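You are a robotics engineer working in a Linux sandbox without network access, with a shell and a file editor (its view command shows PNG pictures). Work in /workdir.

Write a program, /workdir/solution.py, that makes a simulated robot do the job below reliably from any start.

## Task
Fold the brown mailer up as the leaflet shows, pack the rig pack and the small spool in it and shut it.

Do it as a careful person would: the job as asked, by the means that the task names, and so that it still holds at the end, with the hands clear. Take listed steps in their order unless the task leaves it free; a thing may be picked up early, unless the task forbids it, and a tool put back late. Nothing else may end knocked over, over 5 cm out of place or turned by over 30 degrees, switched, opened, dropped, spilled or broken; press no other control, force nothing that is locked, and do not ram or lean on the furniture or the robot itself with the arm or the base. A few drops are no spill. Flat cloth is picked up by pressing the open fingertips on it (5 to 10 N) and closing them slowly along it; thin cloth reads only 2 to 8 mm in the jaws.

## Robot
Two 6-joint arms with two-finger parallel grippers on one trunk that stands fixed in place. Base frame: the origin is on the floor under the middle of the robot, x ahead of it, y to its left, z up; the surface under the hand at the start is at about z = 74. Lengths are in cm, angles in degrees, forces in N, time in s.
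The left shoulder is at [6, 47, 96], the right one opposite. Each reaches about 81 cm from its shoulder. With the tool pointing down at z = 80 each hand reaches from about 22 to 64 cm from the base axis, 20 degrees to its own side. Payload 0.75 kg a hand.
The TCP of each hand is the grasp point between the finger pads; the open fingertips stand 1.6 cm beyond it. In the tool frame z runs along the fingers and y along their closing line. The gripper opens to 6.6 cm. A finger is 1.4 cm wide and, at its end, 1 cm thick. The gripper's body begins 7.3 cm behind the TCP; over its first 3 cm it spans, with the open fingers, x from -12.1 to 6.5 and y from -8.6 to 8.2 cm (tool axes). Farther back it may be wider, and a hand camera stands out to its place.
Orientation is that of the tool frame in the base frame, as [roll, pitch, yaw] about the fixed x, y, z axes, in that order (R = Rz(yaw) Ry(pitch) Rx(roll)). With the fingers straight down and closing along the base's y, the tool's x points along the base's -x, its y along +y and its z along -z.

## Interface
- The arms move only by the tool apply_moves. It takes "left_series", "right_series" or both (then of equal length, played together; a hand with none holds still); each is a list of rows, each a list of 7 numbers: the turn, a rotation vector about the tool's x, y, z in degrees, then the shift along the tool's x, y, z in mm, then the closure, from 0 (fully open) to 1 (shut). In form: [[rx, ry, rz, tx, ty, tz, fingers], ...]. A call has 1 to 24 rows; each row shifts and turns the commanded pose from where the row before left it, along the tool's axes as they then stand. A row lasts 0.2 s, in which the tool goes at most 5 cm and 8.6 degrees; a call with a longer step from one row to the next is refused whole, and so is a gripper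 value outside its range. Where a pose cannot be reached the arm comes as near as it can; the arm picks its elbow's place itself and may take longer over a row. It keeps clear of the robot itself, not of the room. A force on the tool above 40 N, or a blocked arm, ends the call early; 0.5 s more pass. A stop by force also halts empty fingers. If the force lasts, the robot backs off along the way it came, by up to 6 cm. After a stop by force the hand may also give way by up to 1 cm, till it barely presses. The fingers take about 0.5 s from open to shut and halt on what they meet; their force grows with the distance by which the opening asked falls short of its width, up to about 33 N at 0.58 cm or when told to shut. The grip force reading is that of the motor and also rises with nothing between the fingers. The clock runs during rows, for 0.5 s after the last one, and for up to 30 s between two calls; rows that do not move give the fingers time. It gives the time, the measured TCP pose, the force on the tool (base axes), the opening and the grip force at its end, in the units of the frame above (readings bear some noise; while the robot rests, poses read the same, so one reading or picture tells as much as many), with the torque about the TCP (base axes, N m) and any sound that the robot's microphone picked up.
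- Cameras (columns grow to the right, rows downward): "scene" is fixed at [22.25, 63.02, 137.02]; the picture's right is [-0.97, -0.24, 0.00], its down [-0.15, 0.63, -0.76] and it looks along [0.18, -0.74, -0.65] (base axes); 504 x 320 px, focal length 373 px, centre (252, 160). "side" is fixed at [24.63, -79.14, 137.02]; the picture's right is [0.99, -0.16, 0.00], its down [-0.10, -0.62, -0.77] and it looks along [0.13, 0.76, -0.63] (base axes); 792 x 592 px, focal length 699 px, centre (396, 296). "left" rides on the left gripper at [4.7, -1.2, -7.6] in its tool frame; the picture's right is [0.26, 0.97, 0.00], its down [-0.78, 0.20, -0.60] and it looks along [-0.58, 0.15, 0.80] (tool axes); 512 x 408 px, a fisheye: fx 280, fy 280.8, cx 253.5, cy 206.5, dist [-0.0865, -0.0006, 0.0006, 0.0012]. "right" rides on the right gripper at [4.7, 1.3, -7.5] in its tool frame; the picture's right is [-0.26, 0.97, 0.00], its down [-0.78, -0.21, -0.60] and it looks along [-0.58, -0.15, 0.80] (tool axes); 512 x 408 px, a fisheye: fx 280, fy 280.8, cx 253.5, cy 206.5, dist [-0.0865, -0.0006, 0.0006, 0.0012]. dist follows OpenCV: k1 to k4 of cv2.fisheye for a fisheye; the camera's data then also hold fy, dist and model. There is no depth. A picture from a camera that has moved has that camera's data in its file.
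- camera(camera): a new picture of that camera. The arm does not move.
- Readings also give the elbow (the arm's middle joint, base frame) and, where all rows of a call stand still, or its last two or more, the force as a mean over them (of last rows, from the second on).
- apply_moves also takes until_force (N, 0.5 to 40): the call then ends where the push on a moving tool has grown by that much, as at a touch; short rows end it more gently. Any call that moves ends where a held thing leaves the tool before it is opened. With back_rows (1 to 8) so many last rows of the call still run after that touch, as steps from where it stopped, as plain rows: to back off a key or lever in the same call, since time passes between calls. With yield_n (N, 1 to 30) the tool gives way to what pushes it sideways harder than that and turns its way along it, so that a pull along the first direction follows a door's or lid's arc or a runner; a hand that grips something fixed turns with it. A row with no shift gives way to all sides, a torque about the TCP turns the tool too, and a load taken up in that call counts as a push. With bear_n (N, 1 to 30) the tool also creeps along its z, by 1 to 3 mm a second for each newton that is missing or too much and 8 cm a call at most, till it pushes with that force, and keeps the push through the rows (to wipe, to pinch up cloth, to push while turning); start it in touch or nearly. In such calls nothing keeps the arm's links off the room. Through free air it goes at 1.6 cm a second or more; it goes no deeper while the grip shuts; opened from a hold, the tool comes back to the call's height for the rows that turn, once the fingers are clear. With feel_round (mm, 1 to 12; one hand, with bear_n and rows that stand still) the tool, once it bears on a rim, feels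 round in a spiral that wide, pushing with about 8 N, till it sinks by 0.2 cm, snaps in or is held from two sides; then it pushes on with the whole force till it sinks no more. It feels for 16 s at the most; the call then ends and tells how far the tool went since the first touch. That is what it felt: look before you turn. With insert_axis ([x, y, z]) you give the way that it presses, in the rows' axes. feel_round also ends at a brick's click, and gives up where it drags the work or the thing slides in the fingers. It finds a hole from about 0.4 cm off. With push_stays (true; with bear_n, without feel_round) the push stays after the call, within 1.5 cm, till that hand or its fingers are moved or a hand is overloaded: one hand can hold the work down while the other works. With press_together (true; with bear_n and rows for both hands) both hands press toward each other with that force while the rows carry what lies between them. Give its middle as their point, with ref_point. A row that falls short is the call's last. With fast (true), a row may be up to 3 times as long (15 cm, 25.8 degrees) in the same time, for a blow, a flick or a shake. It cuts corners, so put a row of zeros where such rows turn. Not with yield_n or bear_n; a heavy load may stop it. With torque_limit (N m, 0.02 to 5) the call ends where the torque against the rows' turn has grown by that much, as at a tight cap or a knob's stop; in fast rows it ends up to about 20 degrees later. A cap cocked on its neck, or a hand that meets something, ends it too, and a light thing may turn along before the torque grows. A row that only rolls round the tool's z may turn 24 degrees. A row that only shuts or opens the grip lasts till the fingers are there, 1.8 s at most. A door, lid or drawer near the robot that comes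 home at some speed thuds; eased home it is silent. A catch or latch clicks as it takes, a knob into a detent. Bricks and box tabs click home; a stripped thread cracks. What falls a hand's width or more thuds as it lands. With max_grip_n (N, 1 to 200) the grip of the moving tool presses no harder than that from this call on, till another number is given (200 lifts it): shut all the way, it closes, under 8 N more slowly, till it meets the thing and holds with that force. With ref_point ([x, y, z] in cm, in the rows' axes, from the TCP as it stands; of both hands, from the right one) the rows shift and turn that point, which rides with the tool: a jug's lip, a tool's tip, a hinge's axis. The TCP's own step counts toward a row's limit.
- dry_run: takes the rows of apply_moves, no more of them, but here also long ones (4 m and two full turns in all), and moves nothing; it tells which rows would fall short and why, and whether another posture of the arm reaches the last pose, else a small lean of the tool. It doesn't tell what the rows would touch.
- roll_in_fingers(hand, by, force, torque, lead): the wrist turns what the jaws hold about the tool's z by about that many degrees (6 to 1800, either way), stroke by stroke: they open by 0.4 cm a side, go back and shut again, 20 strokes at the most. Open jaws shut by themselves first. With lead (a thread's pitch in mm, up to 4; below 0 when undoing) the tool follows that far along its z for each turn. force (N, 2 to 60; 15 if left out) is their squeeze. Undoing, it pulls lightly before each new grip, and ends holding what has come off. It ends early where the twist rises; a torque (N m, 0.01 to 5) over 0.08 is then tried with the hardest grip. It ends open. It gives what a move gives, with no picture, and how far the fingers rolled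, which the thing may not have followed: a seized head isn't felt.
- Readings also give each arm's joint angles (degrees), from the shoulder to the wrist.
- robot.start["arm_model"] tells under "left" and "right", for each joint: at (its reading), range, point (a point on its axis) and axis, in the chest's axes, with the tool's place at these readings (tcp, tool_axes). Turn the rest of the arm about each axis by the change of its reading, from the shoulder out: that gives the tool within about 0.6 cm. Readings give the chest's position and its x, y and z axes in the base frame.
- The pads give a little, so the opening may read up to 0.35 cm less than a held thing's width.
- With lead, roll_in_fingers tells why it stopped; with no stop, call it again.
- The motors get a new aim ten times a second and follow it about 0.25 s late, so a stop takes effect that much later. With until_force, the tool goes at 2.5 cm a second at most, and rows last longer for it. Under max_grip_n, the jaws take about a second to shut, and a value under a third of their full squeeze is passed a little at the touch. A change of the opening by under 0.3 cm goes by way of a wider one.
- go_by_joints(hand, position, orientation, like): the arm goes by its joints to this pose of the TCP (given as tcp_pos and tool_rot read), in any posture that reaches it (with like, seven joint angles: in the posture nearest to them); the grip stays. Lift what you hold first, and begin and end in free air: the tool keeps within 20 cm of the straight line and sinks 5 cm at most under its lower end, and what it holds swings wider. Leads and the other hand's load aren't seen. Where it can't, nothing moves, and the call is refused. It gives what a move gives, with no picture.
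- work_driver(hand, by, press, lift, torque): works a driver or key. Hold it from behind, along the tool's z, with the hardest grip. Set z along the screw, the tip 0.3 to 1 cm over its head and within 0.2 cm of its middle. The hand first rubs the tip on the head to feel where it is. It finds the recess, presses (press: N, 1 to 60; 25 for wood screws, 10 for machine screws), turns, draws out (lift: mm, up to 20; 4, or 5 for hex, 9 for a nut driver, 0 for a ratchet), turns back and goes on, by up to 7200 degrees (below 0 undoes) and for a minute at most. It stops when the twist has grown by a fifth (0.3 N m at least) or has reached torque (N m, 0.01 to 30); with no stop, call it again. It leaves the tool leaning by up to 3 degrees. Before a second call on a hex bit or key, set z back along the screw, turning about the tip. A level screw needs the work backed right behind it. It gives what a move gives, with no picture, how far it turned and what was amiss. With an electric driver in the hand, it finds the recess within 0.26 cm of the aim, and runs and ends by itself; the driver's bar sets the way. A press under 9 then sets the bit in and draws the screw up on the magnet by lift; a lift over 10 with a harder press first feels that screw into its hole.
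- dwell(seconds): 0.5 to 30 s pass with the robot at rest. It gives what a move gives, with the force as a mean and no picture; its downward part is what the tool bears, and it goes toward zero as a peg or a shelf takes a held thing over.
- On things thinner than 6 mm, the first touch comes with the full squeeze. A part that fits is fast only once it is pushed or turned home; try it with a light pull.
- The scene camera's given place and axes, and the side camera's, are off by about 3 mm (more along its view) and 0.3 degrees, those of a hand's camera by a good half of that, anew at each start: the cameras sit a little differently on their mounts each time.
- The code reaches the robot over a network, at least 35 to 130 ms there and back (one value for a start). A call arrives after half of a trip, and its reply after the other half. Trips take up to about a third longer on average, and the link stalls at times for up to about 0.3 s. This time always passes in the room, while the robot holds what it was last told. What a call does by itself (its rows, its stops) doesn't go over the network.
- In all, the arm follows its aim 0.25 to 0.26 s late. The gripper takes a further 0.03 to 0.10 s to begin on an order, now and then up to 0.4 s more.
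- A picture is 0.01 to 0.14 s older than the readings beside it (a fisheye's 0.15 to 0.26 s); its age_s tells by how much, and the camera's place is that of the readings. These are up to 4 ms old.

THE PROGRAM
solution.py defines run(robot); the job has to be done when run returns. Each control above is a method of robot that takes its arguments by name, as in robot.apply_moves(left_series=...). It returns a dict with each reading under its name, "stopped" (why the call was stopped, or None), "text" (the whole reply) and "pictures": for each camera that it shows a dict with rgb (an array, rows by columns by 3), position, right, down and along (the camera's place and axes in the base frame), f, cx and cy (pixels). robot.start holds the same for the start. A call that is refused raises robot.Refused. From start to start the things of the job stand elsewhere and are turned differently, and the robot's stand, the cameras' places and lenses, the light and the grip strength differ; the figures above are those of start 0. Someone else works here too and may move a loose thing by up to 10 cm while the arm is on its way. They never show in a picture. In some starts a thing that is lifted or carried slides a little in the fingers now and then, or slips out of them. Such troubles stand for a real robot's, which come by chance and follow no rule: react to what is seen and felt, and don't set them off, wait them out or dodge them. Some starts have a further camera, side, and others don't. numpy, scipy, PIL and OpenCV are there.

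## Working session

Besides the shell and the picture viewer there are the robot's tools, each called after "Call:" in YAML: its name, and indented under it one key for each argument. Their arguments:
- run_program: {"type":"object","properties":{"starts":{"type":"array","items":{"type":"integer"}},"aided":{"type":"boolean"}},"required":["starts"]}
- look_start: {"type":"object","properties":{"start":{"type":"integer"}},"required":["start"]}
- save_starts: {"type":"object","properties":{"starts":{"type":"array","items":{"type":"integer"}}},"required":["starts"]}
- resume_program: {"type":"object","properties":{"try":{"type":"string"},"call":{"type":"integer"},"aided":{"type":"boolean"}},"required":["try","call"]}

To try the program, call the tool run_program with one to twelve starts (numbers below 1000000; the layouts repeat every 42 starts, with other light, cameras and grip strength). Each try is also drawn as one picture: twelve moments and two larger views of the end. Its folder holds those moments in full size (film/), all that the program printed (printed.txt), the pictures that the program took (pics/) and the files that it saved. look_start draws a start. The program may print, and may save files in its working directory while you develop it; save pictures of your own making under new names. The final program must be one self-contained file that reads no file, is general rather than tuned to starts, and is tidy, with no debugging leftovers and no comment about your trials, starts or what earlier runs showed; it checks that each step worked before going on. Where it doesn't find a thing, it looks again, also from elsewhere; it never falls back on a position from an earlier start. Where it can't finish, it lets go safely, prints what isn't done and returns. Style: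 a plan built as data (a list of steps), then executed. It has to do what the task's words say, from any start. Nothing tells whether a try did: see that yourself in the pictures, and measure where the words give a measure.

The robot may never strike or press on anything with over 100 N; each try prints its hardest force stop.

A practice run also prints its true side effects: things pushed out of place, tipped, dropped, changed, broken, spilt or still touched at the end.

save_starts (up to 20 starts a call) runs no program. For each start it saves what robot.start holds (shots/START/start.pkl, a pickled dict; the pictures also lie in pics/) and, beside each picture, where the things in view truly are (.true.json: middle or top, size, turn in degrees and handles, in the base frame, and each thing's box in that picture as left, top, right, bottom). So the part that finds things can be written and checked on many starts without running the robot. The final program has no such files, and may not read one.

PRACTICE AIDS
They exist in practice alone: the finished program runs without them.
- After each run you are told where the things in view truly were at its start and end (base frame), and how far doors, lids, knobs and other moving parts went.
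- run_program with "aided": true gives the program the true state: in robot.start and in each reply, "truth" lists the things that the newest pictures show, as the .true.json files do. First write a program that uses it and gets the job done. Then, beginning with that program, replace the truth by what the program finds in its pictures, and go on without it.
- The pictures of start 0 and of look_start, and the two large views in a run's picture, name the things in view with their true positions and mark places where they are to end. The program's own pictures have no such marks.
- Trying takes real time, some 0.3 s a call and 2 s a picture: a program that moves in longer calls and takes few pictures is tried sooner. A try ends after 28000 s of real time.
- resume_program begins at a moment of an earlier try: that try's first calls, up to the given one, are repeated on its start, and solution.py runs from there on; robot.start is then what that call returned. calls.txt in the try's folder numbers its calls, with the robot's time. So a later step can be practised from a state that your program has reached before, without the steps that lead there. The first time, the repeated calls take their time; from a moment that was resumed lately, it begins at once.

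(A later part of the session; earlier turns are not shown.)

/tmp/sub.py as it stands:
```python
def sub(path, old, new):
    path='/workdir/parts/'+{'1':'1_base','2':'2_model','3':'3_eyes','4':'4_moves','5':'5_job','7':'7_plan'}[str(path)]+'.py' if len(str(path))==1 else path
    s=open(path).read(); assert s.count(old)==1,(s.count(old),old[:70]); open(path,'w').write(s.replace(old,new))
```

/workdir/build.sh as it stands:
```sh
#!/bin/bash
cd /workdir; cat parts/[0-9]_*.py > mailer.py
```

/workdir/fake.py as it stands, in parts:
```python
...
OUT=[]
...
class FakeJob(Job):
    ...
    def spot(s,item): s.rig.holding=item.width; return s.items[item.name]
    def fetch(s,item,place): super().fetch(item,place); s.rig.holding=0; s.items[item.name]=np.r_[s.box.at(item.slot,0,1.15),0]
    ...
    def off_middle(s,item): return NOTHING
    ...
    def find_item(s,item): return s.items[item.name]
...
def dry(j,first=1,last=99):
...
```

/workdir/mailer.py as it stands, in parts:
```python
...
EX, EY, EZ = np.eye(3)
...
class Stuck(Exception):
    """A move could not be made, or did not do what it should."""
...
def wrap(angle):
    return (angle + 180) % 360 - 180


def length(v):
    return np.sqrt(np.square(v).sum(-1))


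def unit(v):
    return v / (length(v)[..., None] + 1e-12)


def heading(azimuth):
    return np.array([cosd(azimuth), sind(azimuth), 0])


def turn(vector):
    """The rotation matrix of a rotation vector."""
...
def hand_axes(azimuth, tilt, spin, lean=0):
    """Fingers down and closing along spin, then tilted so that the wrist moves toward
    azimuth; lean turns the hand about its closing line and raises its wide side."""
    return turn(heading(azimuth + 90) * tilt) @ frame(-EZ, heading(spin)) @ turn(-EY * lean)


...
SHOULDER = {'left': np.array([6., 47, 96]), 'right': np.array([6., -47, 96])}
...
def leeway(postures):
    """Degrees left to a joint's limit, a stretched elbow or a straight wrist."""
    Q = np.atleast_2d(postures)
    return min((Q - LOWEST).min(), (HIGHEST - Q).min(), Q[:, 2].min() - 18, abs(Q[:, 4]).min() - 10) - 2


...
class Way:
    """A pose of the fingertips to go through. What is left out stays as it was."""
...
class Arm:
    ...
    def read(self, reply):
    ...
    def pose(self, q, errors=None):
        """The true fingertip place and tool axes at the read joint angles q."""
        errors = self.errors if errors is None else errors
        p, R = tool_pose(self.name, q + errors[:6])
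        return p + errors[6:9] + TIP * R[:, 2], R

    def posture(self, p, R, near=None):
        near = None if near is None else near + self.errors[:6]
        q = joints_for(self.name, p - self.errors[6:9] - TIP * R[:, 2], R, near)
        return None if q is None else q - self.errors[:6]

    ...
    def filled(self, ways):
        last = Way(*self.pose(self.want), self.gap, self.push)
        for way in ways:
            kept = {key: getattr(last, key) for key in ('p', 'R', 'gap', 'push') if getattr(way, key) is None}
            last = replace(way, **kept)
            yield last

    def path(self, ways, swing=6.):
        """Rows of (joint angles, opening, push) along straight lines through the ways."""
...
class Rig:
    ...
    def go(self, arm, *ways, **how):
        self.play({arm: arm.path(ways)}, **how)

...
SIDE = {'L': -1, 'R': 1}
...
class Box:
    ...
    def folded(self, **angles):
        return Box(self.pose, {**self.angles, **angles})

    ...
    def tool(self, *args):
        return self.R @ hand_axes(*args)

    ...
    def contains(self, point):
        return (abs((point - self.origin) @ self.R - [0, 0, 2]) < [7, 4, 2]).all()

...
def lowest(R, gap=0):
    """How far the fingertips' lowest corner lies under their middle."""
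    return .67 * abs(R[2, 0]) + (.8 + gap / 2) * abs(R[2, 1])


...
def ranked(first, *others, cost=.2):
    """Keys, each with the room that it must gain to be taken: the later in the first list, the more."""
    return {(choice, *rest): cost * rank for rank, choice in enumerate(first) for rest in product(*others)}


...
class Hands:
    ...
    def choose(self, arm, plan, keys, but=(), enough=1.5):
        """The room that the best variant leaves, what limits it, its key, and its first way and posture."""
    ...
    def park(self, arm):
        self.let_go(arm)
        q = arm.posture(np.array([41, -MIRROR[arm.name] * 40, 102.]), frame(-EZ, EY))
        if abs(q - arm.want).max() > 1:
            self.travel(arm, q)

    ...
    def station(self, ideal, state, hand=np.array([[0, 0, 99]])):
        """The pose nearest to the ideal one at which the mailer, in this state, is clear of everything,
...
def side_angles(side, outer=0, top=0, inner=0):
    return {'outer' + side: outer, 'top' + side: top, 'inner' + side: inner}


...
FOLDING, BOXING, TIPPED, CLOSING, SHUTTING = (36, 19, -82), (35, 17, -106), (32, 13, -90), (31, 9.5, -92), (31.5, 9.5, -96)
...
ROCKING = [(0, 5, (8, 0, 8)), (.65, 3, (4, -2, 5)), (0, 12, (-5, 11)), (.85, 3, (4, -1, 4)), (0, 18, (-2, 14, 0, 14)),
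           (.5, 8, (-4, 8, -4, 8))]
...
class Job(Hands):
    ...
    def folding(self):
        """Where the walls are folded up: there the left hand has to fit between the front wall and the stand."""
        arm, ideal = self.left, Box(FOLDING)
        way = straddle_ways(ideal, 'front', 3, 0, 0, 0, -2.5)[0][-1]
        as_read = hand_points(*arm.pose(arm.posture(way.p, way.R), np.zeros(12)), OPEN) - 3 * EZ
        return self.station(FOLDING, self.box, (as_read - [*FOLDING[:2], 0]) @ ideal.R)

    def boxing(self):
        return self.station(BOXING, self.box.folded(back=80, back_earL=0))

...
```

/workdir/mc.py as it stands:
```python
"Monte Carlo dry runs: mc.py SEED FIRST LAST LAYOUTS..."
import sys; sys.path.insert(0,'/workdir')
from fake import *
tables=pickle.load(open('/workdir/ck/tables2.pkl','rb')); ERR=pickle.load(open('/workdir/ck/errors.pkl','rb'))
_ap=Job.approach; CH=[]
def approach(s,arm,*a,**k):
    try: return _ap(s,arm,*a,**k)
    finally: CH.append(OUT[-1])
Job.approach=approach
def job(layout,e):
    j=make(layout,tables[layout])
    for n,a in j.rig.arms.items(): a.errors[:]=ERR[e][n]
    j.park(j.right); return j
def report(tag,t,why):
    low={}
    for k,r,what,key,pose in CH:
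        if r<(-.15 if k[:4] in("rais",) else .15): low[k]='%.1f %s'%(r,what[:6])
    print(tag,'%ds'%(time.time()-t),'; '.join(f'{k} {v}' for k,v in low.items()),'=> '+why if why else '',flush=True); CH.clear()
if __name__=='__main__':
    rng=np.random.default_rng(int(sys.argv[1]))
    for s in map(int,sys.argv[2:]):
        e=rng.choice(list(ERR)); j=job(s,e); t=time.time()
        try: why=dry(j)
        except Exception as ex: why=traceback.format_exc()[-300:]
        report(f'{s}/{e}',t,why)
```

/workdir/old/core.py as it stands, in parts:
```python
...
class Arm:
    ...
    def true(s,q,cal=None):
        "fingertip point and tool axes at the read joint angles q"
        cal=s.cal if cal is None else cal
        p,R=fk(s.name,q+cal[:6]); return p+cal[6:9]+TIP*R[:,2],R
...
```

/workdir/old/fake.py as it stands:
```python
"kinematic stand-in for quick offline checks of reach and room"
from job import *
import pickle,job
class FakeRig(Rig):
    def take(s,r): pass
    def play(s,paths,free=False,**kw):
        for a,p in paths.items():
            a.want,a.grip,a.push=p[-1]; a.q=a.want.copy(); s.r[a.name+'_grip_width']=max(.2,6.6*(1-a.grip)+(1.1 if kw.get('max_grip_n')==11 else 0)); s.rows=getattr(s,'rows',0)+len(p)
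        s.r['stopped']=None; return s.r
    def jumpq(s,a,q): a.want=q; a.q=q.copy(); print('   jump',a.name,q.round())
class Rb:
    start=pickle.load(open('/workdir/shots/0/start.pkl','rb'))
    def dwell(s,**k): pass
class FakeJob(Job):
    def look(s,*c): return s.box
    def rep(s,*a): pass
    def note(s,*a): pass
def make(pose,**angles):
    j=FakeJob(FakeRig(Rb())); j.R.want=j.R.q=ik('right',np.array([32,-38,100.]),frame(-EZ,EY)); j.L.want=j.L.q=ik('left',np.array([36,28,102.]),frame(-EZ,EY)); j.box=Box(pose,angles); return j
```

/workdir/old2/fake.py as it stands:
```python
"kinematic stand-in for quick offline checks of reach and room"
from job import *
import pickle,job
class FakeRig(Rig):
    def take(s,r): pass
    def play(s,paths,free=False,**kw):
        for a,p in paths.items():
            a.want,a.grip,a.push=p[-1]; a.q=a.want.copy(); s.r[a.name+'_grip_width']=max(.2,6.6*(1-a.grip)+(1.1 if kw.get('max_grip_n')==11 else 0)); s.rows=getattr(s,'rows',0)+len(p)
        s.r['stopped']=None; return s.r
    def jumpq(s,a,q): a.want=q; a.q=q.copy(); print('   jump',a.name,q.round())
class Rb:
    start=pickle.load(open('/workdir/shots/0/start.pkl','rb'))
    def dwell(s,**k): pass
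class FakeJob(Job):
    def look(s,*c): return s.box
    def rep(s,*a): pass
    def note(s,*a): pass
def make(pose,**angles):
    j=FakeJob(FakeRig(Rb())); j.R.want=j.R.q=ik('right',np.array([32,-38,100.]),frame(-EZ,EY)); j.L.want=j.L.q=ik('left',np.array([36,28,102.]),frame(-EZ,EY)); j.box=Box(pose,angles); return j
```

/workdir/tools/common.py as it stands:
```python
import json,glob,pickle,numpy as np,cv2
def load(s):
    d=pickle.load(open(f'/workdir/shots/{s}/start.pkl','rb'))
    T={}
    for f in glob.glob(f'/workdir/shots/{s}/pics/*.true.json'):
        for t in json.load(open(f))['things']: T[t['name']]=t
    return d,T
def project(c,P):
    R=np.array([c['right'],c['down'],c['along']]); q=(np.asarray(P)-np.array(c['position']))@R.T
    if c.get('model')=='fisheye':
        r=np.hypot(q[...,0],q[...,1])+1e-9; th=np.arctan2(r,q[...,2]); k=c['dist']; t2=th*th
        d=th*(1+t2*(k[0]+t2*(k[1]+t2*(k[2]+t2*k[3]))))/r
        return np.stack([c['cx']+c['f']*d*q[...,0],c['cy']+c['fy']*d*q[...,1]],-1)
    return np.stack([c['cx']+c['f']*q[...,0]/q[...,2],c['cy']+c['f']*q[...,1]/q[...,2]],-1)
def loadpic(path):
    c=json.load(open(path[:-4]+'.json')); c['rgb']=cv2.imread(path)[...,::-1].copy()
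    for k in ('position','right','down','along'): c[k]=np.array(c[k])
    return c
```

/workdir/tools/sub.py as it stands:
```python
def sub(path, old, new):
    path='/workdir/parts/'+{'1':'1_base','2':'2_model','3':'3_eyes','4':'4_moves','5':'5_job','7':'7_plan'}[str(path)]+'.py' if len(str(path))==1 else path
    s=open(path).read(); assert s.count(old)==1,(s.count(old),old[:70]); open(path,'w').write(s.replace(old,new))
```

```bash
cd /workdir && grep -n "THICK\|^PACK\|^SPOOL\|^FINGER\|^CARD" parts/2_model.py parts/3_eyes.py | head -20; sed -n '/^class Item/,/^PACK/p' parts/3_eyes.py; cat fake.py; cat > /tmp/q.py <<'E'
import json,glob,numpy as np,pickle
import sys; sys.path.insert(0,'/workdir')
for s in range(42):
    f=glob.glob(f'/workdir/shots/{s}/**/*scene*.true.json',recursive=True)
    if not f: continue
    T=json.load(open(f[0])); T=T if isinstance(T,list) else T.get('things',T)
    o=[]
    for t in T:
        if t['name'] in('rig pack','small spool'):
            c=np.array(t['centre']); d=c[:2]-[6,-47]; az=np.degrees(np.arctan2(d[1],d[0]))
            o.append('%s %.1f,%.1f r%.1f rel%.0f rL%.0f'%(t['name'][:3],c[0],c[1],np.hypot(*d),(t['yaw']-az+90)%180-90,np.hypot(*(c[:2]-[6,47]))))
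    print(s,o)
E
python /tmp/q.py
```

```text
parts/2_model.py:4:CARD = .3
parts/2_model.py:147:FINGER = np.vstack([skin((-.67, .67, 0, .85, 0), (-2.4, 2.4, 0, 2.2, -6.3), .9),
parts/3_eyes.py:457:THICK, BOARD = 1.7, .9
parts/3_eyes.py:471:        patch = 2.25 * AROUND + THICK / 2 * EZ if self.round else list(product((-2.5, 2.5), (-3.25, 3.25), (-.85, .85)))
parts/3_eyes.py:483:        flat = lambda toward: view.landing(toward, level + THICK)
parts/3_eyes.py:484:        outline, place = flat(rays), lambda x: np.array([x[0], x[1], level + THICK / 2, x[2]])
parts/3_eyes.py:498:                image, view.pixels(found[:3] + THICK / 2 * EZ + radius * AROUND).T[::-1], order=1)
parts/3_eyes.py:508:        on_board = view.coarse_at(view.evidence, place[:3] - THICK / 2 * EZ + 4.3 * AROUND).sum() > 0
parts/3_eyes.py:512:PACK, SPOOL = Item('rig pack', 5., False, .16, -1.9), Item('small spool', 5.4, True, .08, 3.7)
class Item:
    """A thing to pack. It is told by a patch: the pack's blue body, the spool's white label."""
    name: str
    width: float
    round: bool
    play: float     # how far the patch's outline may stray
    slot: float     # its place along the mailer

    def corners(self, place):
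        patch = 2.25 * AROUND + THICK / 2 * EZ if self.round else list(product((-2.5, 2.5), (-3.25, 3.25), (-.85, .85)))
        return patch @ turn(EZ * place[3]).T + place[:3]

    def patches(self, view):
        masks = [(view.light > level) & (abs(view.brown) < .07) for level in (-.5, -.15, .2)] if self.round else [view.brown < -.13]
        for mask in masks:
            for contour in cv2.findContours(mask.astype(np.uint8), cv2.RETR_LIST, cv2.CHAIN_APPROX_NONE)[0]:
                if 25 < len(contour) < 900 and cv2.contourArea(contour, True) < 0:
                    yield view.camera.rays_at(contour[:, 0].astype(float)) @ view.place.axes.T

    def match(self, view, rays, level):
        """The share of a patch's outline that the item explains if it lies on this level, and its place then."""
        flat = lambda toward: view.landing(toward, level + THICK)
        outline, place = flat(rays), lambda x: np.array([x[0], x[1], level + THICK / 2, x[2]])
        area = lambda points: cv2.contourArea(cv2.convexHull(points[:, :2].astype(np.float32)))
        shape = lambda x: flat(self.corners(place(x)) - view.place.position)
        pixel = length(outline[0] - view.place.position) / view.camera.focal[0]
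        middle, reach = outline.mean(0)[:2], (outline @ AROUND.T).max(0) + pixel * (.4 if self.round else 1.5)
        if length(middle - [42, -8]) > 45 or not .45 < area(outline) / area(shape([*middle, 0])) < 1.3:
            return 0, None
        middle += (reach - (shape([*middle, 0]) @ AROUND.T).max(0)) @ AROUND[:, :2] * 2 / len(AROUND)
        misses = lambda x: np.r_[(shape(x) @ AROUND.T).max(0) + x[3] - reach, x[3]]
        best = min((least_squares(misses, [*middle, yaw, 0], loss='cauchy', f_scale=.12, x_scale=[1, 1, 15, 1], ftol=1e-4)
                    for yaw in ((0,) if self.round else (0, 45, 90, 135))), key=lambda result: result.cost)
        found, fitting = place(best.x), abs(best.fun[:-1]) < self.play + .6 * pixel
        if self.round:
            ring = lambda image, radius: ndimage.map_coordinates(
                image, view.pixels(found[:3] + THICK / 2 * EZ + radius * AROUND).T[::-1], order=1)
            fitting &= (np.median(ring(view.light, 1.8)) - ring(view.light, 2.5) > .35) & (ring(view.brown, 2.5) > -.13)
        return fitting.mean() * (best.fun.min() > -3.2 * self.play - pixel), found

    def spot(self, view, level=None):
        """The item's middle and yaw, or None. With no level given, it lies on a board or on the table."""
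        matches = [(*self.match(view, rays, level or TABLE + BOARD), rays) for rays in self.patches(view)]
        share, place, rays = max(matches, key=lambda match: match[0], default=(0, None, None))
        if share < .55:
            return None
        on_board = view.coarse_at(view.evidence, place[:3] - THICK / 2 * EZ + 4.3 * AROUND).sum() > 0
        return place if level or on_board else self.match(view, rays, TABLE)[1]


PACK, SPOOL = Item('rig pack', 5., False, .16, -1.9), Item('small spool', 5.4, True, .08, 3.7)
"kinematic stand-in: runs the plan with ideal outcomes, to check reach and room"
import sys,pickle,time; sys.path[:0]=['/workdir','/workdir/tools']
import harness; from harness import *
from common import load
OUT=[]
class Rb:
    class Refused(Exception): pass
class FakeRig(Rig):
    rows_n=holding=0
    def play(s,paths,squeeze=200,**kw):
        for a,p in paths.items():
            a.want,a.gap,a.push=p[-1]; a.q=a.want.copy(); a.width=max(s.holding or .5,a.gap+(1.1 if squeeze<20 else 0)); s.holding=s.holding if a.gap>0 else 0; s.rows_n+=len(p)
    def jump(s,a,q): a.want=q; a.q=q.copy()
    def wait(s,t): pass
mailer.Rig=FakeRig
class FakeJob(Job):
    def observe(s,states,doubt,odds): return states[0]
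    def choose(s,arm,*a,**k):
        r=super().choose(arm,*a,**k); OUT.append((s.key,r[0],r[1][4:],r[2],s.box.pose)); return r
    def spot(s,item): s.rig.holding=item.width; return s.items[item.name]
    def fetch(s,item,place): super().fetch(item,place); s.rig.holding=0; s.items[item.name]=np.r_[s.box.at(item.slot,0,1.15),0]
    def grasp(s,item,place,R): s.go(s.right,Way(place[:3]-held_middle(R),R)); s.go(s.right,Way(gap=0)); return place
    def off_middle(s,item): return NOTHING
    def latch(s,arm,side,*k): super().latch(arm,side,*k); s.latched.add(side)
    def find_item(s,item): return s.items[item.name]
class Open:
    def room(s,p): return 9
    room_to_lie=lambda s,r:9
def make(start,table=None):
    d,T=load(start); rb=Rb(); rb.start=d; j=FakeJob(rb); m=T['brown mailer']; j.box=Box([*m['centre'][:2],m['yaw']]); j.table=table or Open(); j.key=''
    j.items={n:np.array([*T[n]['centre'],T[n]['yaw']]) for n in('rig pack','small spool')}
    j.park(j.right); return j
def dry(j,first=1,last=99):
    for stage in PLAN[first:last]:
        for step in stage.steps:
            j.key=step.act.__name__+''.join(' '+str(getattr(a,'name',a)) for a in step.args[:1])
            for j.attempt in range(step.tries):
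                if step.done(j): break
                try: step.act(j,*step.args)
                except Stuck as e: return f'{j.key}: {e} at {j.box.pose}'
            if not step.done(j): return f'{j.key} not done'
if __name__=='__main__':
    j=make(int(sys.argv[1])); t=time.time(); print(dry(j),time.time()-t,j.rig.rows_n)
    for o in OUT: print(o[0],'%.1f'%o[1],o[2],str(o[3]).replace('np.float64',''),o[4])
0 ['rig 41.0,-31.7 r38.2 rel64 rL86', 'sma 31.7,-31.4 r30.1 rel57 rL83']
1 ['rig 54.7,-21.8 r54.8 rel39 rL84', 'sma 46.2,-18.0 r49.6 rel30 rL76']
2 ['rig 48.4,-17.0 r51.9 rel-49 rL77', 'sma 46.1,-26.0 r45.3 rel-42 rL83']
3 ['rig 48.8,-25.0 r48.1 rel-17 rL84', 'sma 50.5,-34.1 r46.3 rel-6 rL93']
4 ['rig 48.0,-28.4 r45.9 rel50 rL86', 'sma 56.9,-31.0 r53.4 rel57 rL93']
5 ['rig 44.3,-14.1 r50.5 rel28 rL72', 'sma 35.6,-10.8 r46.8 rel18 rL65']
6 ['rig 33.8,-16.5 r41.3 rel6 rL69', 'sma 41.3,-21.9 r43.3 rel19 rL77']
7 ['rig 37.9,-22.4 r40.3 rel38 rL76', 'sma 28.8,-20.2 r35.2 rel26 rL71']
8 ['rig 46.7,-27.6 r45.1 rel52 rL85', 'sma 37.6,-25.5 r38.2 rel43 rL79']
9 ['rig 46.1,-23.7 r46.4 rel-31 rL81', 'sma 46.2,-14.4 r51.8 rel-40 rL73']
10 ['rig 39.0,-18.9 r43.3 rel40 rL74', 'sma 48.1,-20.5 r49.7 rel48 rL80']
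11 ['rig 46.9,-14.2 r52.4 rel56 rL74', 'sma 37.6,-15.0 r45.0 rel50 rL70']
12 ['rig 46.5,-11.4 r53.9 rel65 rL71', 'sma 37.6,-13.9 r45.8 rel60 rL69']
13 ['rig 43.8,-16.5 r48.6 rel43 rL74', 'sma 34.6,-15.1 r42.8 rel34 rL68']
14 ['rig 38.7,-14.3 r46.2 rel-83 rL69', 'sma 32.9,-21.6 r37.0 rel-81 rL74']
15 ['rig 42.2,-14.9 r48.4 rel-7 rL72', 'sma 47.5,-22.5 r48.2 rel4 rL81']
16 ['rig 59.1,-5.6 r67.3 rel-8 rL75', 'sma 54.4,2.5 r69.2 rel-16 rL66']
17 ['rig 51.2,-19.0 r53.2 rel71 rL80', 'sma 42.1,-21.0 r44.5 rel67 rL77']
18 ['rig 55.3,-24.2 r54.3 rel45 rL87', 'sma 46.6,-21.0 r48.2 rel37 rL79']
19 ['rig 53.7,-23.4 r53.2 rel9 rL85', 'sma 59.0,-31.0 r55.4 rel18 rL94']
20 ['rig 45.9,-23.6 r46.3 rel2 rL81', 'sma 50.8,-31.5 r47.4 rel13 rL90']
21 ['rig 47.9,-11.9 r54.7 rel80 rL72', 'sma 55.9,-7.2 r63.8 rel81 rL74']
22 ['rig 49.8,-28.5 r47.5 rel36 rL87', 'sma 41.8,-23.7 r42.7 rel26 rL79']
23 ['rig 43.9,-10.2 r52.8 rel66 rL69', 'sma 52.6,-7.1 r61.3 rel69 rL71']
24 ['rig 49.7,-20.2 r51.3 rel-77 rL80', 'sma 43.2,-26.8 r42.3 rel-74 rL83']
25 ['rig 35.3,-15.0 r43.4 rel-53 rL69', 'sma 34.6,-24.3 r36.5 rel-43 rL77']
26 ['rig 44.6,-23.3 r45.3 rel-27 rL80', 'sma 43.7,-14.0 r50.1 rel-36 rL72']
27 ['rig 56.0,-13.4 r60.2 rel9 rL78', 'sma 49.6,-6.7 r59.4 rel0 rL69']
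28 ['rig 38.2,-31.4 r35.8 rel51 rL85', 'sma 29.1,-29.3 r29.1 rel40 rL80']
29 ['rig 45.7,-10.9 r53.7 rel-37 rL70', 'sma 46.6,-20.2 r48.6 rel-28 rL79']
30 ['rig 42.0,-21.9 r43.9 rel-57 rL78', 'sma 45.5,-13.3 r51.9 rel-62 rL72']
31 ['rig 42.8,-25.0 r42.9 rel60 rL81', 'sma 33.5,-25.1 r35.2 rel52 rL77']
32 ['rig 50.5,-26.2 r49.1 rel56 rL86', 'sma 41.3,-24.7 r41.8 rel49 rL80']
33 ['rig 36.0,-4.2 r52.3 rel-38 rL59', 'sma 38.6,-13.2 r47.0 rel-29 rL68']
34 ['rig 50.6,-17.1 r53.7 rel65 rL78', 'sma 41.5,-18.6 r45.5 rel60 rL75']
35 ['rig 35.1,-21.9 r38.4 rel61 rL75', 'sma 44.2,-19.9 r46.8 rel67 rL77']
36 ['rig 47.3,-12.9 r53.6 rel-21 rL73', 'sma 44.2,-4.2 r57.4 rel-29 rL64']
37 ['rig 50.8,-17.6 r53.6 rel-68 rL79', 'sma 56.1,-10.0 r62.3 rel-71 rL76']
38 ['rig 46.3,-26.9 r45.0 rel-71 rL84', 'sma 52.8,-20.3 r53.9 rel-74 rL82']
39 ['rig 41.1,-15.3 r47.3 rel33 rL72', 'sma 50.1,-17.8 r52.9 rel41 rL78']
40 ['rig 35.3,-9.9 r47.3 rel22 rL64', 'sma 44.2,-12.5 r51.5 rel32 rL71']
41 ['rig 47.4,-12.4 r54.0 rel-1 rL72', 'sma 41.6,-5.2 r54.9 rel-11 rL63']
```

```bash
cd /workdir && cat > /tmp/q.py <<'E'
import sys; sys.path[:0]=['/workdir','/workdir/tools']
from common import load
d,T=load(16)
for k,v in T.items():
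    if 'mailer' not in k or k=='brown mailer': print(k,{a:b for a,b in v.items() if a in('centre','size','yaw')})
d,T=load(27); print()
for k,v in T.items():
    if 'mailer' not in k or k=='brown mailer': print(k,{a:b for a,b in v.items() if a in('centre','size','yaw')})
E
python /tmp/q.py; ls shots/16 shots/16/*; ls -d runs/*start58 runs/*start69 runs/*start75; for r in runs/0[89]*start58 runs/0[89]*start69 runs/0[89]*start75; do echo $r; grep -E "STUCK|FAILED|ALL DONE|LOST|stop |Traceback" $r/log.txt | head -12; done; sed -n '/^def lowest/,/^def touching/p' parts/2_model.py
```

```text
brown mailer {'centre': [36.7, 28.5, 74.1], 'size': [17.6, 10.3, 0.3], 'yaw': -79.0}
rig pack {'centre': [59.1, -5.6, 75.7], 'size': [5.0, 6.5, 1.7], 'yaw': -150.0}
small spool {'centre': [54.4, 2.5, 75.7], 'size': [5.4, 5.4, 1.7], 'yaw': -150.0}

brown mailer {'centre': [29.3, 11.7, 74.1], 'size': [17.6, 10.3, 0.3], 'yaw': -13.0}
rig pack {'centre': [56.0, -13.4, 75.7], 'size': [5.0, 6.5, 1.7], 'yaw': -137.0}
small spool {'centre': [49.6, -6.7, 75.7], 'size': [5.4, 5.4, 1.7], 'yaw': -137.0}
shots/16/start.pkl

shots/16:
pics
start.pkl

shots/16/pics:
000_left.json
000_left.png
000_left.true.json
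000_right.json
000_right.png
000_right.true.json
000_scene.json
000_scene.png
000_scene.true.json
000_side.json
000_side.png
000_side.true.json
runs/087_start58
runs/090_start75
runs/091_start69
runs/087_start58
ALL DONE
runs/091_start69
    STUCK the left arm has no room for the stand
    STUCK the left arm has no room for the stand
    STUCK the left arm has no room for the stand
    STUCK the left arm has no room for the stand
    STUCK the left arm has no room for the stand
    STUCK the left arm has no room for the stand
    STUCK the left arm has no room for the stand
    STUCK the left arm has no room for the stand
    STUCK the left arm has no room for the stand
    STUCK the left arm has no room for the stand
    STUCK the left arm has no room for the stand
    STUCK the left arm has no room for the stand
runs/090_start75
    @196   TILT4 <LOST>
    STUCK the mailer is not where it should be
    @200   TILT4 <LOST>
    stop 489 row 6 (left hand): left the tool
    stop 491 row 6 (left hand): left the tool
    stop 493 row 11 (left hand): left the tool
ALL DONE
def lowest(R, gap=0):
    """How far the fingertips' lowest corner lies under their middle."""
    return .67 * abs(R[2, 0]) + (.8 + gap / 2) * abs(R[2, 1])


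def touching(box, name, at, R, off=0, fingers=SHUT_FINGERS):
```

```bash
cd /workdir && tail -40 runs/087_start58/log.txt; echo; head -30 runs/091_start69/log.txt
```

```text
    [0 -1,-2 w6.62/6.60 a23 x34.7]
    @51 35.1,18.2,-75 beL=23  
ratchet back_earL c53
    180,0 
    [19 0,11 w6.62/6.60 a23 x34.7]
    [25 0,18 w6.62/6.60 a23 x34.7]
    [25 -1,17 w5.54/4.45 a23 x34.7]
    [25 -2,16 w4.31/4.45 a82 x34.7]
    [0 0,-1 w6.57/6.60 a39 x35.0]
    @63  beL=39  
ratchet front c65
    0,0 
    [t-2.3 19 0,18 w6.56/6.60 a-0 x35.0]
    [19 -4,15 w6.40/4.85 a0 x34.9]
    [19 -6,14 w5.99/4.85 a39 x34.9]
    [0 0,-2 w6.57/6.60 a14 x35.2]
    @74 35.6,17.7,-75 front=14  
ratchet front c76
    0,0 
    [t-2.3 19 0,13 w6.56/6.60 a14 x35.2]
    [23 0,23 w6.56/6.60 a14 x35.2]
    [23 -4,21 w6.24/4.77 a14 x35.0]
    [23 -4,18 w5.46/4.77 a61 x35.0]
    [0 0,-1 w6.58/6.60 a28 x36.2]
    @86 36.6,17.8,-75 front=28  
ratchet front c88
    0,0 
    [t-2.3 19 0,15 w6.58/6.60 a28 x36.2]
    [21 0,17 w6.58/6.60 a28 x36.2]
    [21 -4,19 w6.15/4.75 a28 x36.0]
    [21 -2,14 w4.86/4.75 a79 x36.0]
    [0 0,-1 w6.59/6.60 a38 x36.6]
    @98  front=38  
crease_front c100
    15,35,180 
    @102  beL=37  
    19,180,0 0.4 stand
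    @116  front=89 feL=-19 feR=-19  
ALL DONE
end call 121 t=187 real=397/330

survey c0
    blank off [-0.4  0.2 -0. ]
    scene 1 [ 0.5  0.2  0.4  0.5 -0.  -0. ] rms [0.06, 0.03, 0.12, 0.13, 0.13, 0.07]
    right 7 [-0.2  0.  -0.2  0.6  1.2  0.6 -0.  -0.   0.   0.   0.2 -0. ] rms [0.12, 0.02, 0.11, 0.12, 0.27, 0.07]
    left 7 [ 0.5 -0.4  0.  -1.5 -0.1 -1.3 -0.4 -0.  -0.3 -0.1 -0.   0.1] rms [0.08, 0.05, 0.04, 0.07, 0.16, 0.08]
    side 1 [-0.3 -0.2  0.   0.   0.1 -0. ] rms [0.02, 0.09, 0.08, 0.04, 0.06, 0.08]
drag c30
    3,180 
    @32 28.9,11.9,-13   
drag c40
    3,180 
    @48 29.5,11.9,-15   
drag c50
    3,180 
drag c60
    3,180 
ratchet back_earL c70
    0,15 -2.2 stand
    STUCK the left arm has no room for the stand
ratchet back_earL c73
    0,15 -2.2 stand
    STUCK the left arm has no room for the stand
ratchet back_earL c76
    0,15 -2.2 stand
    STUCK the left arm has no room for the stand
ratchet back_earL c79
    0,15 -2.2 stand
    STUCK the left arm has no room for the stand
ratchet back_earL c82
    0,15 -2.2 stand
```

View /workdir/shots/16/pics/000_side.png

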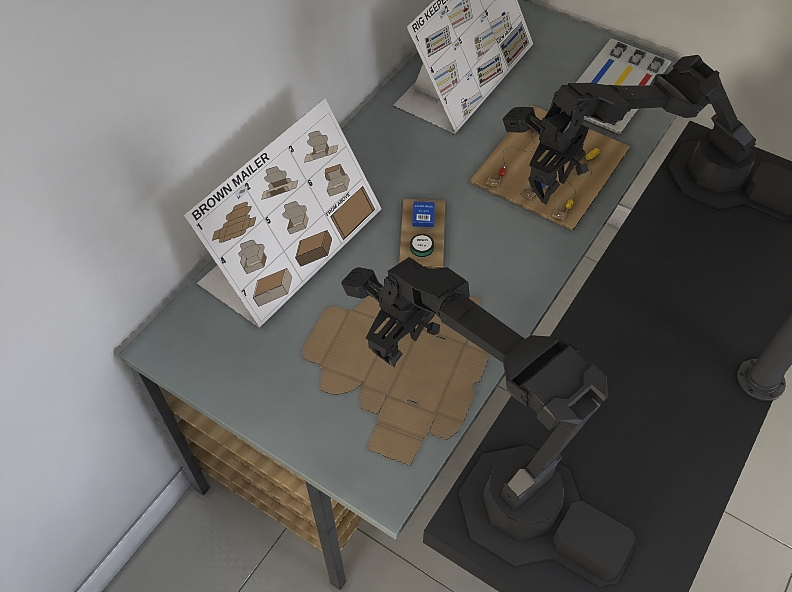

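View /workdir/shots/27/pics/000_side.png

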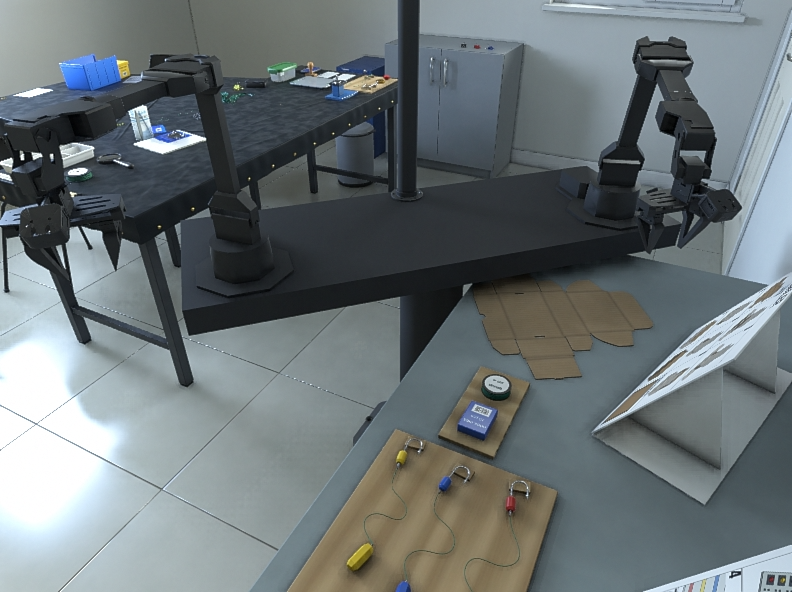

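```bash
cd /workdir && python -c "
import cv2,numpy as np
a=[cv2.resize(cv2.imread(f'runs/{r}/table.png'),None,fx=2.5,fy=2.5,interpolation=0) for r in('091_start69','090_start75','087_start58')]
cv2.imwrite('view/t.png',np.hstack(a))"; ls runs/091_start69 runs/091_start69/film | head -60; cat runs/091_start69/calls.txt | sed -n 28,52p | cut -c1-220; sed -n '/^def off_stand/,/^def lowest/p' parts/2_model.py; grep -h -A3 "^drag" runs/09*/log.txt | grep -v "^--" | head -90
```

```text
runs/091_start69:
calls.txt
film
film.png
log.txt
look_032.pkl
look_038.pkl
look_042.pkl
look_048.pkl
look_052.pkl
look_058.pkl
look_062.pkl
look_068.pkl
look_071.pkl
look_074.pkl
look_077.pkl
look_080.pkl
look_083.pkl
look_086.pkl
look_090.pkl
look_096.pkl
look_100.pkl
look_106.pkl
look_110.pkl
look_116.pkl
look_120.pkl
look_126.pkl
look_129.pkl
look_132.pkl
look_135.pkl
look_138.pkl
look_141.pkl
look_144.pkl
look_148.pkl
look_154.pkl
look_158.pkl
look_164.pkl
look_168.pkl
look_174.pkl
look_178.pkl
look_184.pkl
look_187.pkl
look_190.pkl
look_193.pkl
look_196.pkl
look_199.pkl
look_202.pkl
pics
printed.txt
solution.py
table.png

runs/091_start69/film:
00_0s.png
01_43s.png
02_85s.png
03_102s.png
04_123s.png
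05_131s.png
06_177s.png
28 69.7 s camera
29 69.8 s camera
30 69.9 s camera
31 78.7 s apply_moves
32 78.8 s camera
33 78.9 s camera
34 79.0 s camera
35 81.0 s apply_moves
36 82.0 s apply_moves
37 84.5 s apply_moves
38 84.6 s camera
39 84.7 s camera
40 84.8 s camera
41 90.5 s apply_moves
42 90.6 s camera
43 90.7 s camera
44 90.8 s camera
45 92.8 s apply_moves
46 93.7 s apply_moves
47 96.3 s apply_moves
48 96.4 s camera
49 96.5 s camera
50 96.6 s camera
51 102.3 s apply_moves
52 102.4 s camera
def off_stand(points):
    """How far the points keep from the robot's own stand."""
    return np.maximum(points[:, 0] - 18, points[:, 2] - 83.7).min()


def lowest(R, gap=0):
drag c30
    3,180 
    @32 36.8,11.5,-68   
    @38 35.9,18.3,-74   
drag c30
    3,180 
    @32 37.8,12.5,-85   
    @38 36.4,17.9,-86   
drag c30
    3,180 
    @32 32.7,15.3,-103   
    @37 37.1,17.7,-98   
drag c30
    3,180 
    @32 32.9,8.4,-98   
    @38 35.8,19.3,-99   
drag c30
    3,180 
    @32 35.2,15.2,-102   
    @38 37.9,18.6,-98   
drag c30
    3,180 
    @32 35.8,12.2,-82   
    @38 36.0,20.0,-86   
drag c31
    3,180 
    @33 37.4,12.8,-60   
    @38 36.2,19.4,-66   
drag c33
    3,180 
    @35 34.2,24.5,-123   
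    @41 36.1,24.0,-116   
drag c43
    3,180 
    @51 37.4,24.0,-111   
drag c53
    3,180 
drag c63
    3,180 
    @71 37.8,24.3,-110   
ratchet back_earL c73
drag c32
    3,180 
    @34 34.2,15.2,-101   
    @40 35.5,18.8,-100   
drag c33
    3,180 
    @35 31.2,27.5,-85   
    @41 35.2,22.8,-78   
drag c30
    3,180 
    @32 36.3,11.6,-68   
    @38 36.1,19.6,-74   
drag c30
    3,180 
    @32 37.3,12.2,-85   
    stop 37 row 7 (left hand): 40 N 
drag c29
    3,180 
    @31 33.6,15.3,-103   
    @36 37.0,17.7,-97   
drag c30
    3,180 
    @32 33.0,7.9,-98   
    stop 37 row 9 (left hand): 40 N 
drag c42
    3,180 
    @51 36.2,18.7,-97   
ratchet back_earL c53
drag c30
    3,180 
    @32 35.7,12.2,-82   
    @38 35.8,19.3,-86   
drag c30
    3,180 
    @32 28.9,11.9,-13   
drag c40
    3,180 
    @48 29.5,11.9,-15   
drag c50
    3,180 
drag c60
    3,180 
ratchet back_earL c70
    0,15 -2.2 stand
drag c88
    3,180 
drag c98
    3,180 
    @106 30.2,12.0,-16   
```

View /workdir/view/t.png

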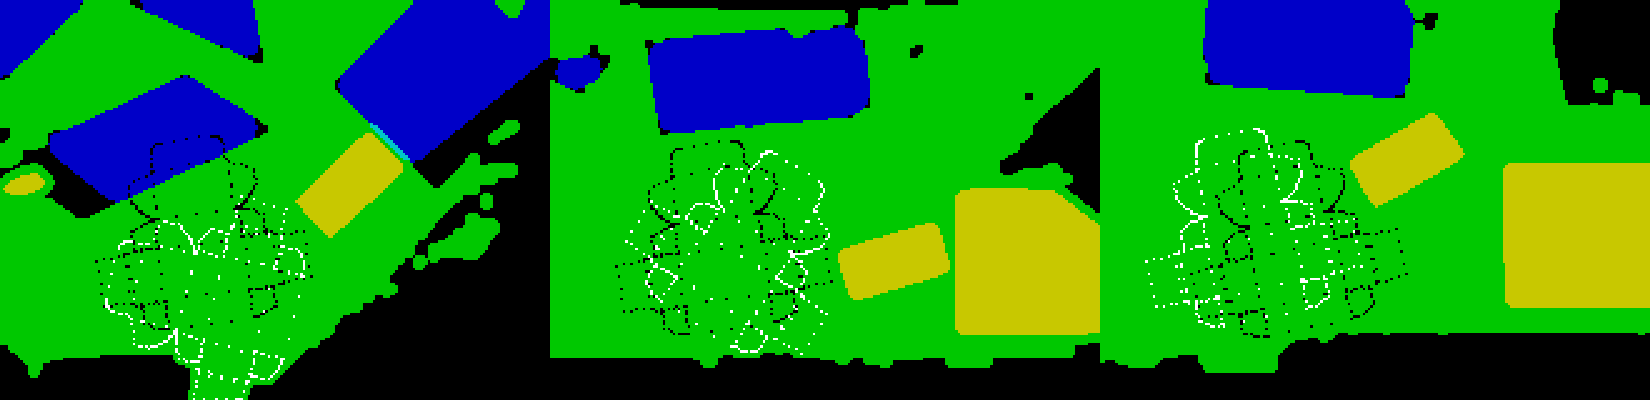

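```bash
cd /workdir && mkdir -p ck/v093pre && cp -r parts ck/v093pre/ && cat > /tmp/e.py <<'E'
from sub import sub
sub(5,'''def pack_ways(box, item,''','''def lies_too_far(item, place):
    """Whether the right wrist could not get to an item even with the hand leaning far over."""
    along, across, _ = abs((place[:3] - SHOULDER['right']) @ turn(EZ * place[3]))
    return not item.round and math.hypot(along, max(across - 11, 0)) > 58.7


def hook_ways(item, place, tilt, spin):
    """The shut fingertips reach behind an item's far corner and draw it nearer, which also turns it."""
    home = SHOULDER['right'] - place[:3]
    across, along = (axis * np.sign(axis @ home) for axis in turn(EZ * place[3]).T[:2])
    azimuth = math.degrees(math.atan2(home[1], home[0]))
    R = hand_axes(azimuth, tilt, azimuth + spin)
    p = place[:3] - item.width / 2 * across + 2.2 * along - 2.2 * heading(azimuth) + (lowest(R) - .35) * EZ
    first, last = p - 1.2 * across, p + 4.7 * unit(across + .3 * along)
    return [[Way(first + 5 * EZ, R, 0), Way(first, step=1.5), Way(last, step=.8), Way(last - across + .5 * EZ), Way(last + 7 * EZ)]]


def pack_ways(box, item,''')
sub(5,'''        if not self.box.contains(place[:3]):
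            self.fetch(item, place)
            place = self.find_item(item)
        if self.box.contains(place[:3]):
            self.packed.add(item.name)
''','''        if not self.box.contains(place[:3]):
            (self.draw_nearer if lies_too_far(item, place) else self.fetch)(item, place)
            place = self.find_item(item)
        if self.box.contains(place[:3]):
            self.packed.add(item.name)

    def draw_nearer(self, item, place):
        key = self.approach(self.right, partial(hook_ways, item, place), product((40, 35, 45, 50), (90, 270)), ['boards'], 1)
        place = self.spot(item)
        if place is None:
            raise Stuck(f'the {item.name} is not where it was')
        self.go(self.right, *hook_ways(item, place, *key)[0])
''')
sub(5,'''        self.go(arm, Way(p, upright, 0, rows=2), Way(rows=2), sliding=True)
        for gap, push, tilts in ROCKING:
            self.go(arm, *[Way(p, box.tool(90 + 90 * SIDE[side], tilt, spin, lean), gap, -push * EZ, 3) for tilt in tilts],
                    sliding=True)
''','''        tilted = lambda tilt: box.tool(90 + 90 * SIDE[side], tilt, spin, lean)
        most = next((tilt for tilt in range(14, 0, -2) if arm.reaches(p, tilted(tilt))), 0)
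        self.go(arm, Way(p, upright, 0, rows=2), Way(rows=2), sliding=True)
        for gap, push, tilts in ROCKING:
            self.go(arm, *[Way(p, tilted(min(tilt, most)), gap, -push * EZ, 3) for tilt in tilts], sliding=True)
''')
sub(1,'''    def higher(self, q, rise):''','''    def reaches(self, p, R):
        q = self.posture(p, R, self.want)
        return q is not None and leeway(q) > -2

    def higher(self, q, rise):''')
E
PYTHONPATH=tools python /tmp/e.py && ./build.sh && python - <<'E'
s=open('/workdir/fake.py').read()
s=s.replace("    def off_middle(s,item)","    def draw_nearer(s,item,place):\n        super().draw_nearer(item,place); s.rig.holding=0; h=unit((SHOULDER['right']-place[:3])*[1,1,0]); s.items[item.name]=place+[*3.2*h,-28]\n    def off_middle(s,item)")
open('/workdir/fake.py','w').write(s)
E
export OMP_NUM_THREADS=1; (python mc.py 1 16 16 16 > /tmp/a.txt &  python mc.py 2 33 33 33 > /tmp/b.txt; wait); cat /tmp/a.txt /tmp/b.txt
```

```text
16/68 20s pack rig pack -99.0 joints => pack rig pack: the right arm has no room for the joints at [ 31.    9.5 -92. ]
16/72 19s pack rig pack -99.0 joints => pack rig pack: the right arm has no room for the joints at [ 31.    9.5 -92. ]
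16/80 20s pack rig pack -99.0 joints => pack rig pack: the right arm has no room for the joints at [ 31.    9.5 -92. ]
33/85 39s hold_back -0.2 things 
33/54 34s hold_back -0.2 things 
33/49 8s  => raise_back: the left arm does not reach at [  35.   20. -122.]
```

```bash
cd /workdir && cat > /tmp/q.py <<'E'
from mc import *
j=job(16,68); dry(j,1,7)
print(j.box.pose, j.items)
j.key='x'
j.park(j.left)
try: j.draw_nearer(PACK,j.items['rig pack'])
except Stuck as e: print(e)
print(OUT[-1], j.items, lies_too_far(PACK,j.items['rig pack']))
for item in (PACK,SPOOL):
  place=j.items[item.name]
  for key in product((20,),(place[3],place[3]+180) if not item.round else (120,140,300,320),(270,90),(15,-15,21,-21,27,-27,33,-33)):
    parts=pack_ways(j.box,item,place,item.slot,*key); ways=list(j.right.filled(sum(parts,[])))
    ok=[j.right.posture(w.p,w.R) is not None for w in ways]
    if sum(ok)>len(ok)-5: print(item.name,key,''.join('.' if o else 'X' for o in ok), j.choose(j.right,lambda *k:pack_ways(j.box,item,place,item.slot,*k),[key],['boards'],1)[:2])
E
PYTHONPATH=. OMP_NUM_THREADS=1 python /tmp/q.py
```

```text
Traceback (most recent call last):
  File "/tmp/q.py", line 1, in <module>
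    from mc import *
  File "/workdir/mc.py", line 3, in <module>
    from fake import *
  File "/workdir/fake.py", line 3, in <module>
    import harness; from harness import *
    ^^^^^^^^^^^^^^
  File "/workdir/harness.py", line 4, in <module>
    import mailer
  File "/workdir/mailer.py", line 14, in <module>
    import cv2
ModuleNotFoundError: No module named 'cv2'
```

```bash
cd /workdir && echo $PYTHONPATH; PYTHONPATH=$PYTHONPATH:. OMP_NUM_THREADS=1 python /tmp/q.py
```

```text
[ 31.    9.5 -92. ] {'rig pack': array([  59.1,   -5.6,   75.7, -150. ]), 'small spool': array([  54.4,    2.5,   75.7, -150. ])}
the right arm has no room for the joints
('x', -99, 'joints', None, array([ 31. ,   9.5, -92. ])) {'rig pack': array([  59.1,   -5.6,   75.7, -150. ]), 'small spool': array([  54.4,    2.5,   75.7, -150. ])} True
rig pack (20, np.float64(-150.0), 270, 15) XXXX.............. (-99, 'the joints')
rig pack (20, np.float64(-150.0), 270, 21) XXXX.............. (-99, 'the joints')
rig pack (20, np.float64(-150.0), 270, 27) XXXX.............. (-99, 'the joints')
rig pack (20, np.float64(-150.0), 270, 33) XXXX.............. (-99, 'the joints')
rig pack (20, np.float64(-150.0), 90, -15) XXXX.............. (-99, 'the joints')
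rig pack (20, np.float64(-150.0), 90, -21) XXXX.............. (-99, 'the joints')
rig pack (20, np.float64(-150.0), 90, -27) XXXX.............. (-99, 'the joints')
rig pack (20, np.float64(-150.0), 90, -33) XXXX.............. (-99, 'the joints')
rig pack (20, np.float64(30.0), 270, 15) XXXX.............. (-99, 'the joints')
rig pack (20, np.float64(30.0), 270, 21) XXXX.............. (-99, 'the joints')
rig pack (20, np.float64(30.0), 270, 27) XXXX.............. (-99, 'the joints')
rig pack (20, np.float64(30.0), 270, 33) XXXX.............. (-99, 'the joints')
rig pack (20, np.float64(30.0), 90, -15) XXXX.............. (-99, 'the joints')
rig pack (20, np.float64(30.0), 90, -21) XXXX.............. (-99, 'the joints')
rig pack (20, np.float64(30.0), 90, -27) XXXX.............. (-99, 'the joints')
rig pack (20, np.float64(30.0), 90, -33) XXXX.............. (-99, 'the joints')
small spool (20, 120, 270, 15) XXX............... (-99, 'the joints')
small spool (20, 120, 270, 21) .XX............... (-99, 'the joints')
small spool (20, 120, 270, 27) .................. (-99, 'the joints')
small spool (20, 120, 270, 33) .................. (np.float32(-0.8), 'the mailer')
small spool (20, 140, 270, 15) XXX............... (-99, 'the joints')
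small spool (20, 140, 270, 21) .XX............... (-99, 'the joints')
small spool (20, 140, 270, 27) .................. (-99, 'the joints')
small spool (20, 140, 270, 33) .................. (np.float32(-0.8), 'the mailer')
small spool (20, 300, 90, -15) XXX............... (-99, 'the joints')
small spool (20, 300, 90, -21) .XX............... (-99, 'the joints')
small spool (20, 300, 90, -27) .................. (-99, 'the joints')
small spool (20, 300, 90, -33) .................. (-99, 'the joints')
small spool (20, 320, 90, -15) XXX............... (-99, 'the joints')
small spool (20, 320, 90, -21) .XX............... (-99, 'the joints')
small spool (20, 320, 90, -27) .................. (-99, 'the joints')
small spool (20, 320, 90, -33) .................. (np.float32(-0.8), 'the mailer')
```

```bash
cd /workdir && cat > /tmp/q.py <<'E'
from mc import *
j=job(16,68); place=j.items['rig pack']
for key in product((35,40,45,50,55),(90,270)):
    ways=list(j.right.filled(hook_ways(PACK,place,*key)[0]))
    print(key,ways[1].p,length((ways[1].p-SHOULDER['right'])[:2]),[j.right.posture(w.p,w.R) for w in ways[1:2]], j.right.errors)
E
OMP_NUM_THREADS=1 python /tmp/q.py
```

```text
(35, 90) [65.1 -4.3 75.7] 72.9419429334668 [None] [ 1.   0.  -0.2 -2.3 -1.9  1.4 -0.7  0.6 -0.1 -0.   0.1  0. ]
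(35, 270) [65.1 -4.3 75.7] 72.9419429334668 [None] [ 1.   0.  -0.2 -2.3 -1.9  1.4 -0.7  0.6 -0.1 -0.   0.1  0. ]
(40, 90) [65.1 -4.3 75.8] 72.9419429334668 [array([ 33.4,  71. ,  34.1,   6.2,  37.1, 172.7])] [ 1.   0.  -0.2 -2.3 -1.9  1.4 -0.7  0.6 -0.1 -0.   0.1  0. ]
(40, 270) [65.1 -4.3 75.8] 72.9419429334668 [array([33.4, 71. , 34.1,  6.2, 37.1, -7.3])] [ 1.   0.  -0.2 -2.3 -1.9  1.4 -0.7  0.6 -0.1 -0.   0.1  0. ]
(45, 90) [65.1 -4.3 75.8] 72.9419429334668 [array([ 33.4,  67.3,  44.3,   8.6,  25.7, 170.3])] [ 1.   0.  -0.2 -2.3 -1.9  1.4 -0.7  0.6 -0.1 -0.   0.1  0. ]
(45, 270) [65.1 -4.3 75.8] 72.9419429334668 [array([33.4, 67.3, 44.3,  8.6, 25.7, -9.7])] [ 1.   0.  -0.2 -2.3 -1.9  1.4 -0.7  0.6 -0.1 -0.   0.1  0. ]
(50, 90) [65.1 -4.3 75.9] 72.9419429334668 [array([ 33.3,  65.3,  51.2,  14. ,  15.9, 164.9])] [ 1.   0.  -0.2 -2.3 -1.9  1.4 -0.7  0.6 -0.1 -0.   0.1  0. ]
(50, 270) [65.1 -4.3 75.9] 72.9419429334668 [array([ 33.3,  65.3,  51.2,  14. ,  15.9, -15.1])] [ 1.   0.  -0.2 -2.3 -1.9  1.4 -0.7  0.6 -0.1 -0.   0.1  0. ]
(55, 90) [65.1 -4.3 75.9] 72.9419429334668 [array([ 33.2,  64.5,  56.2,  36.2,   7.4, 142.7])] [ 1.   0.  -0.2 -2.3 -1.9  1.4 -0.7  0.6 -0.1 -0.   0.1  0. ]
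(55, 270) [65.1 -4.3 75.9] 72.9419429334668 [array([ 33.2,  64.5,  56.2,  36.2,   7.4, -37.3])] [ 1.   0.  -0.2 -2.3 -1.9  1.4 -0.7  0.6 -0.1 -0.   0.1  0. ]
```

```bash
cd /workdir && cat > /tmp/e.py <<'E'
from sub import sub
sub(5,'''    R = hand_axes(azimuth, tilt, azimuth + spin)
    p = place[:3] - item.width / 2 * across + 2.2 * along - 2.2 * heading(azimuth) + (lowest(R) - .35) * EZ
    first, last = p - 1.2 * across, p + 4.7 * unit(across + .3 * along)
    return [[Way(first + 5 * EZ, R, 0), Way(first, step=1.5), Way(last, step=.8), Way(last - across + .5 * EZ), Way(last + 7 * EZ)]]
''','''    far, near = (hand_axes(azimuth, angle, azimuth + spin) for angle in (tilt, tilt - 12))
    p = place[:3] - item.width / 2 * across + 2.2 * along - 2.2 * heading(azimuth) + (lowest(far) - .35) * EZ
    first, last = p - 1.4 * across, p + 5.2 * unit(across + .3 * along)
    return [[Way(first + 5 * EZ, far, 0), Way(first, step=1.5), Way(last, near, step=.8), Way(last - across + .5 * EZ),
             Way(last + 7 * EZ)]]
''')
sub(5,"product((40, 35, 45, 50), (90, 270))","ranked((42, 45, 48, 51), (90, 270))")
sub(5,'''    R0 = hand_axes(0, 0, grasp, lean)
    swing = wrap(box.pose[2] + spin - grasp)
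    R1 = turn(EZ * swing) @ R0
''','''    swing, righting = wrap(box.pose[2] + spin - grasp), np.clip(lean, -22, 22) - lean
    axes = lambda part: hand_axes(0, 0, grasp + swing * part, lean + righting * part)
    R0, R1 = axes(0), axes(1)
''')
sub(5,'''[held(lifted + (gate - lifted) * [part, part, min(1, 2 * part)],
                                             turn(EZ * swing * part) @ R0) for part in np.arange(1, 7) / 6],''',
'''[held(lifted + (gate - lifted) * [part, part, min(1, 2 * part)], axes(part))
                                        for part in np.arange(1, 7) / 6],''')
E
PYTHONPATH=tools:$PYTHONPATH python /tmp/e.py && ./build.sh; export OMP_NUM_THREADS=1; (python mc.py 1 16 16 16 > /tmp/a.txt &  python mc.py 3 16 16 16 > /tmp/b.txt; wait); cat /tmp/a.txt /tmp/b.txt; cat > /tmp/q.py <<'E'
from mc import *
for e in (49,67,85,54):
    j=job(33,e); print(e,j.folding(),j.boxing(),j.station(CLOSING, j.box.folded(back=90,front=90,**side_angles('R', 90, 90, 90),**side_angles('L',90,90,90))))
E
python /tmp/q.py
```

```text
16/68 24s pack small spool 0.0 joints 
16/72 24s  
16/80 22s pack small spool -0.8 mailer => pack small spool: the right arm has no room for the mailer at [ 31.    9.5 -92. ]
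16/84 21s pack rig pack 0.0 things; pack small spool -0.8 mailer => pack small spool: the right arm has no room for the mailer at [ 31.    9.5 -92. ]
16/44 26s  
16/50 24s pack small spool -0.8 mailer => pack small spool: the right arm has no room for the mailer at [ 31.    9.5 -92. ]
49 [ 35.  25. -82.] [  35.   20. -122.] [ 30.   16.5 -88. ]
67 [ 36.  23. -62.] [  35.   20. -122.] [ 30.   16.5 -88. ]
85 [ 35.  25. -78.] [  35.   20. -122.] [ 30.   16.5 -88. ]
54 [ 35.  25. -82.] [  35.   20. -122.] [ 30.   16.5 -88. ]
```

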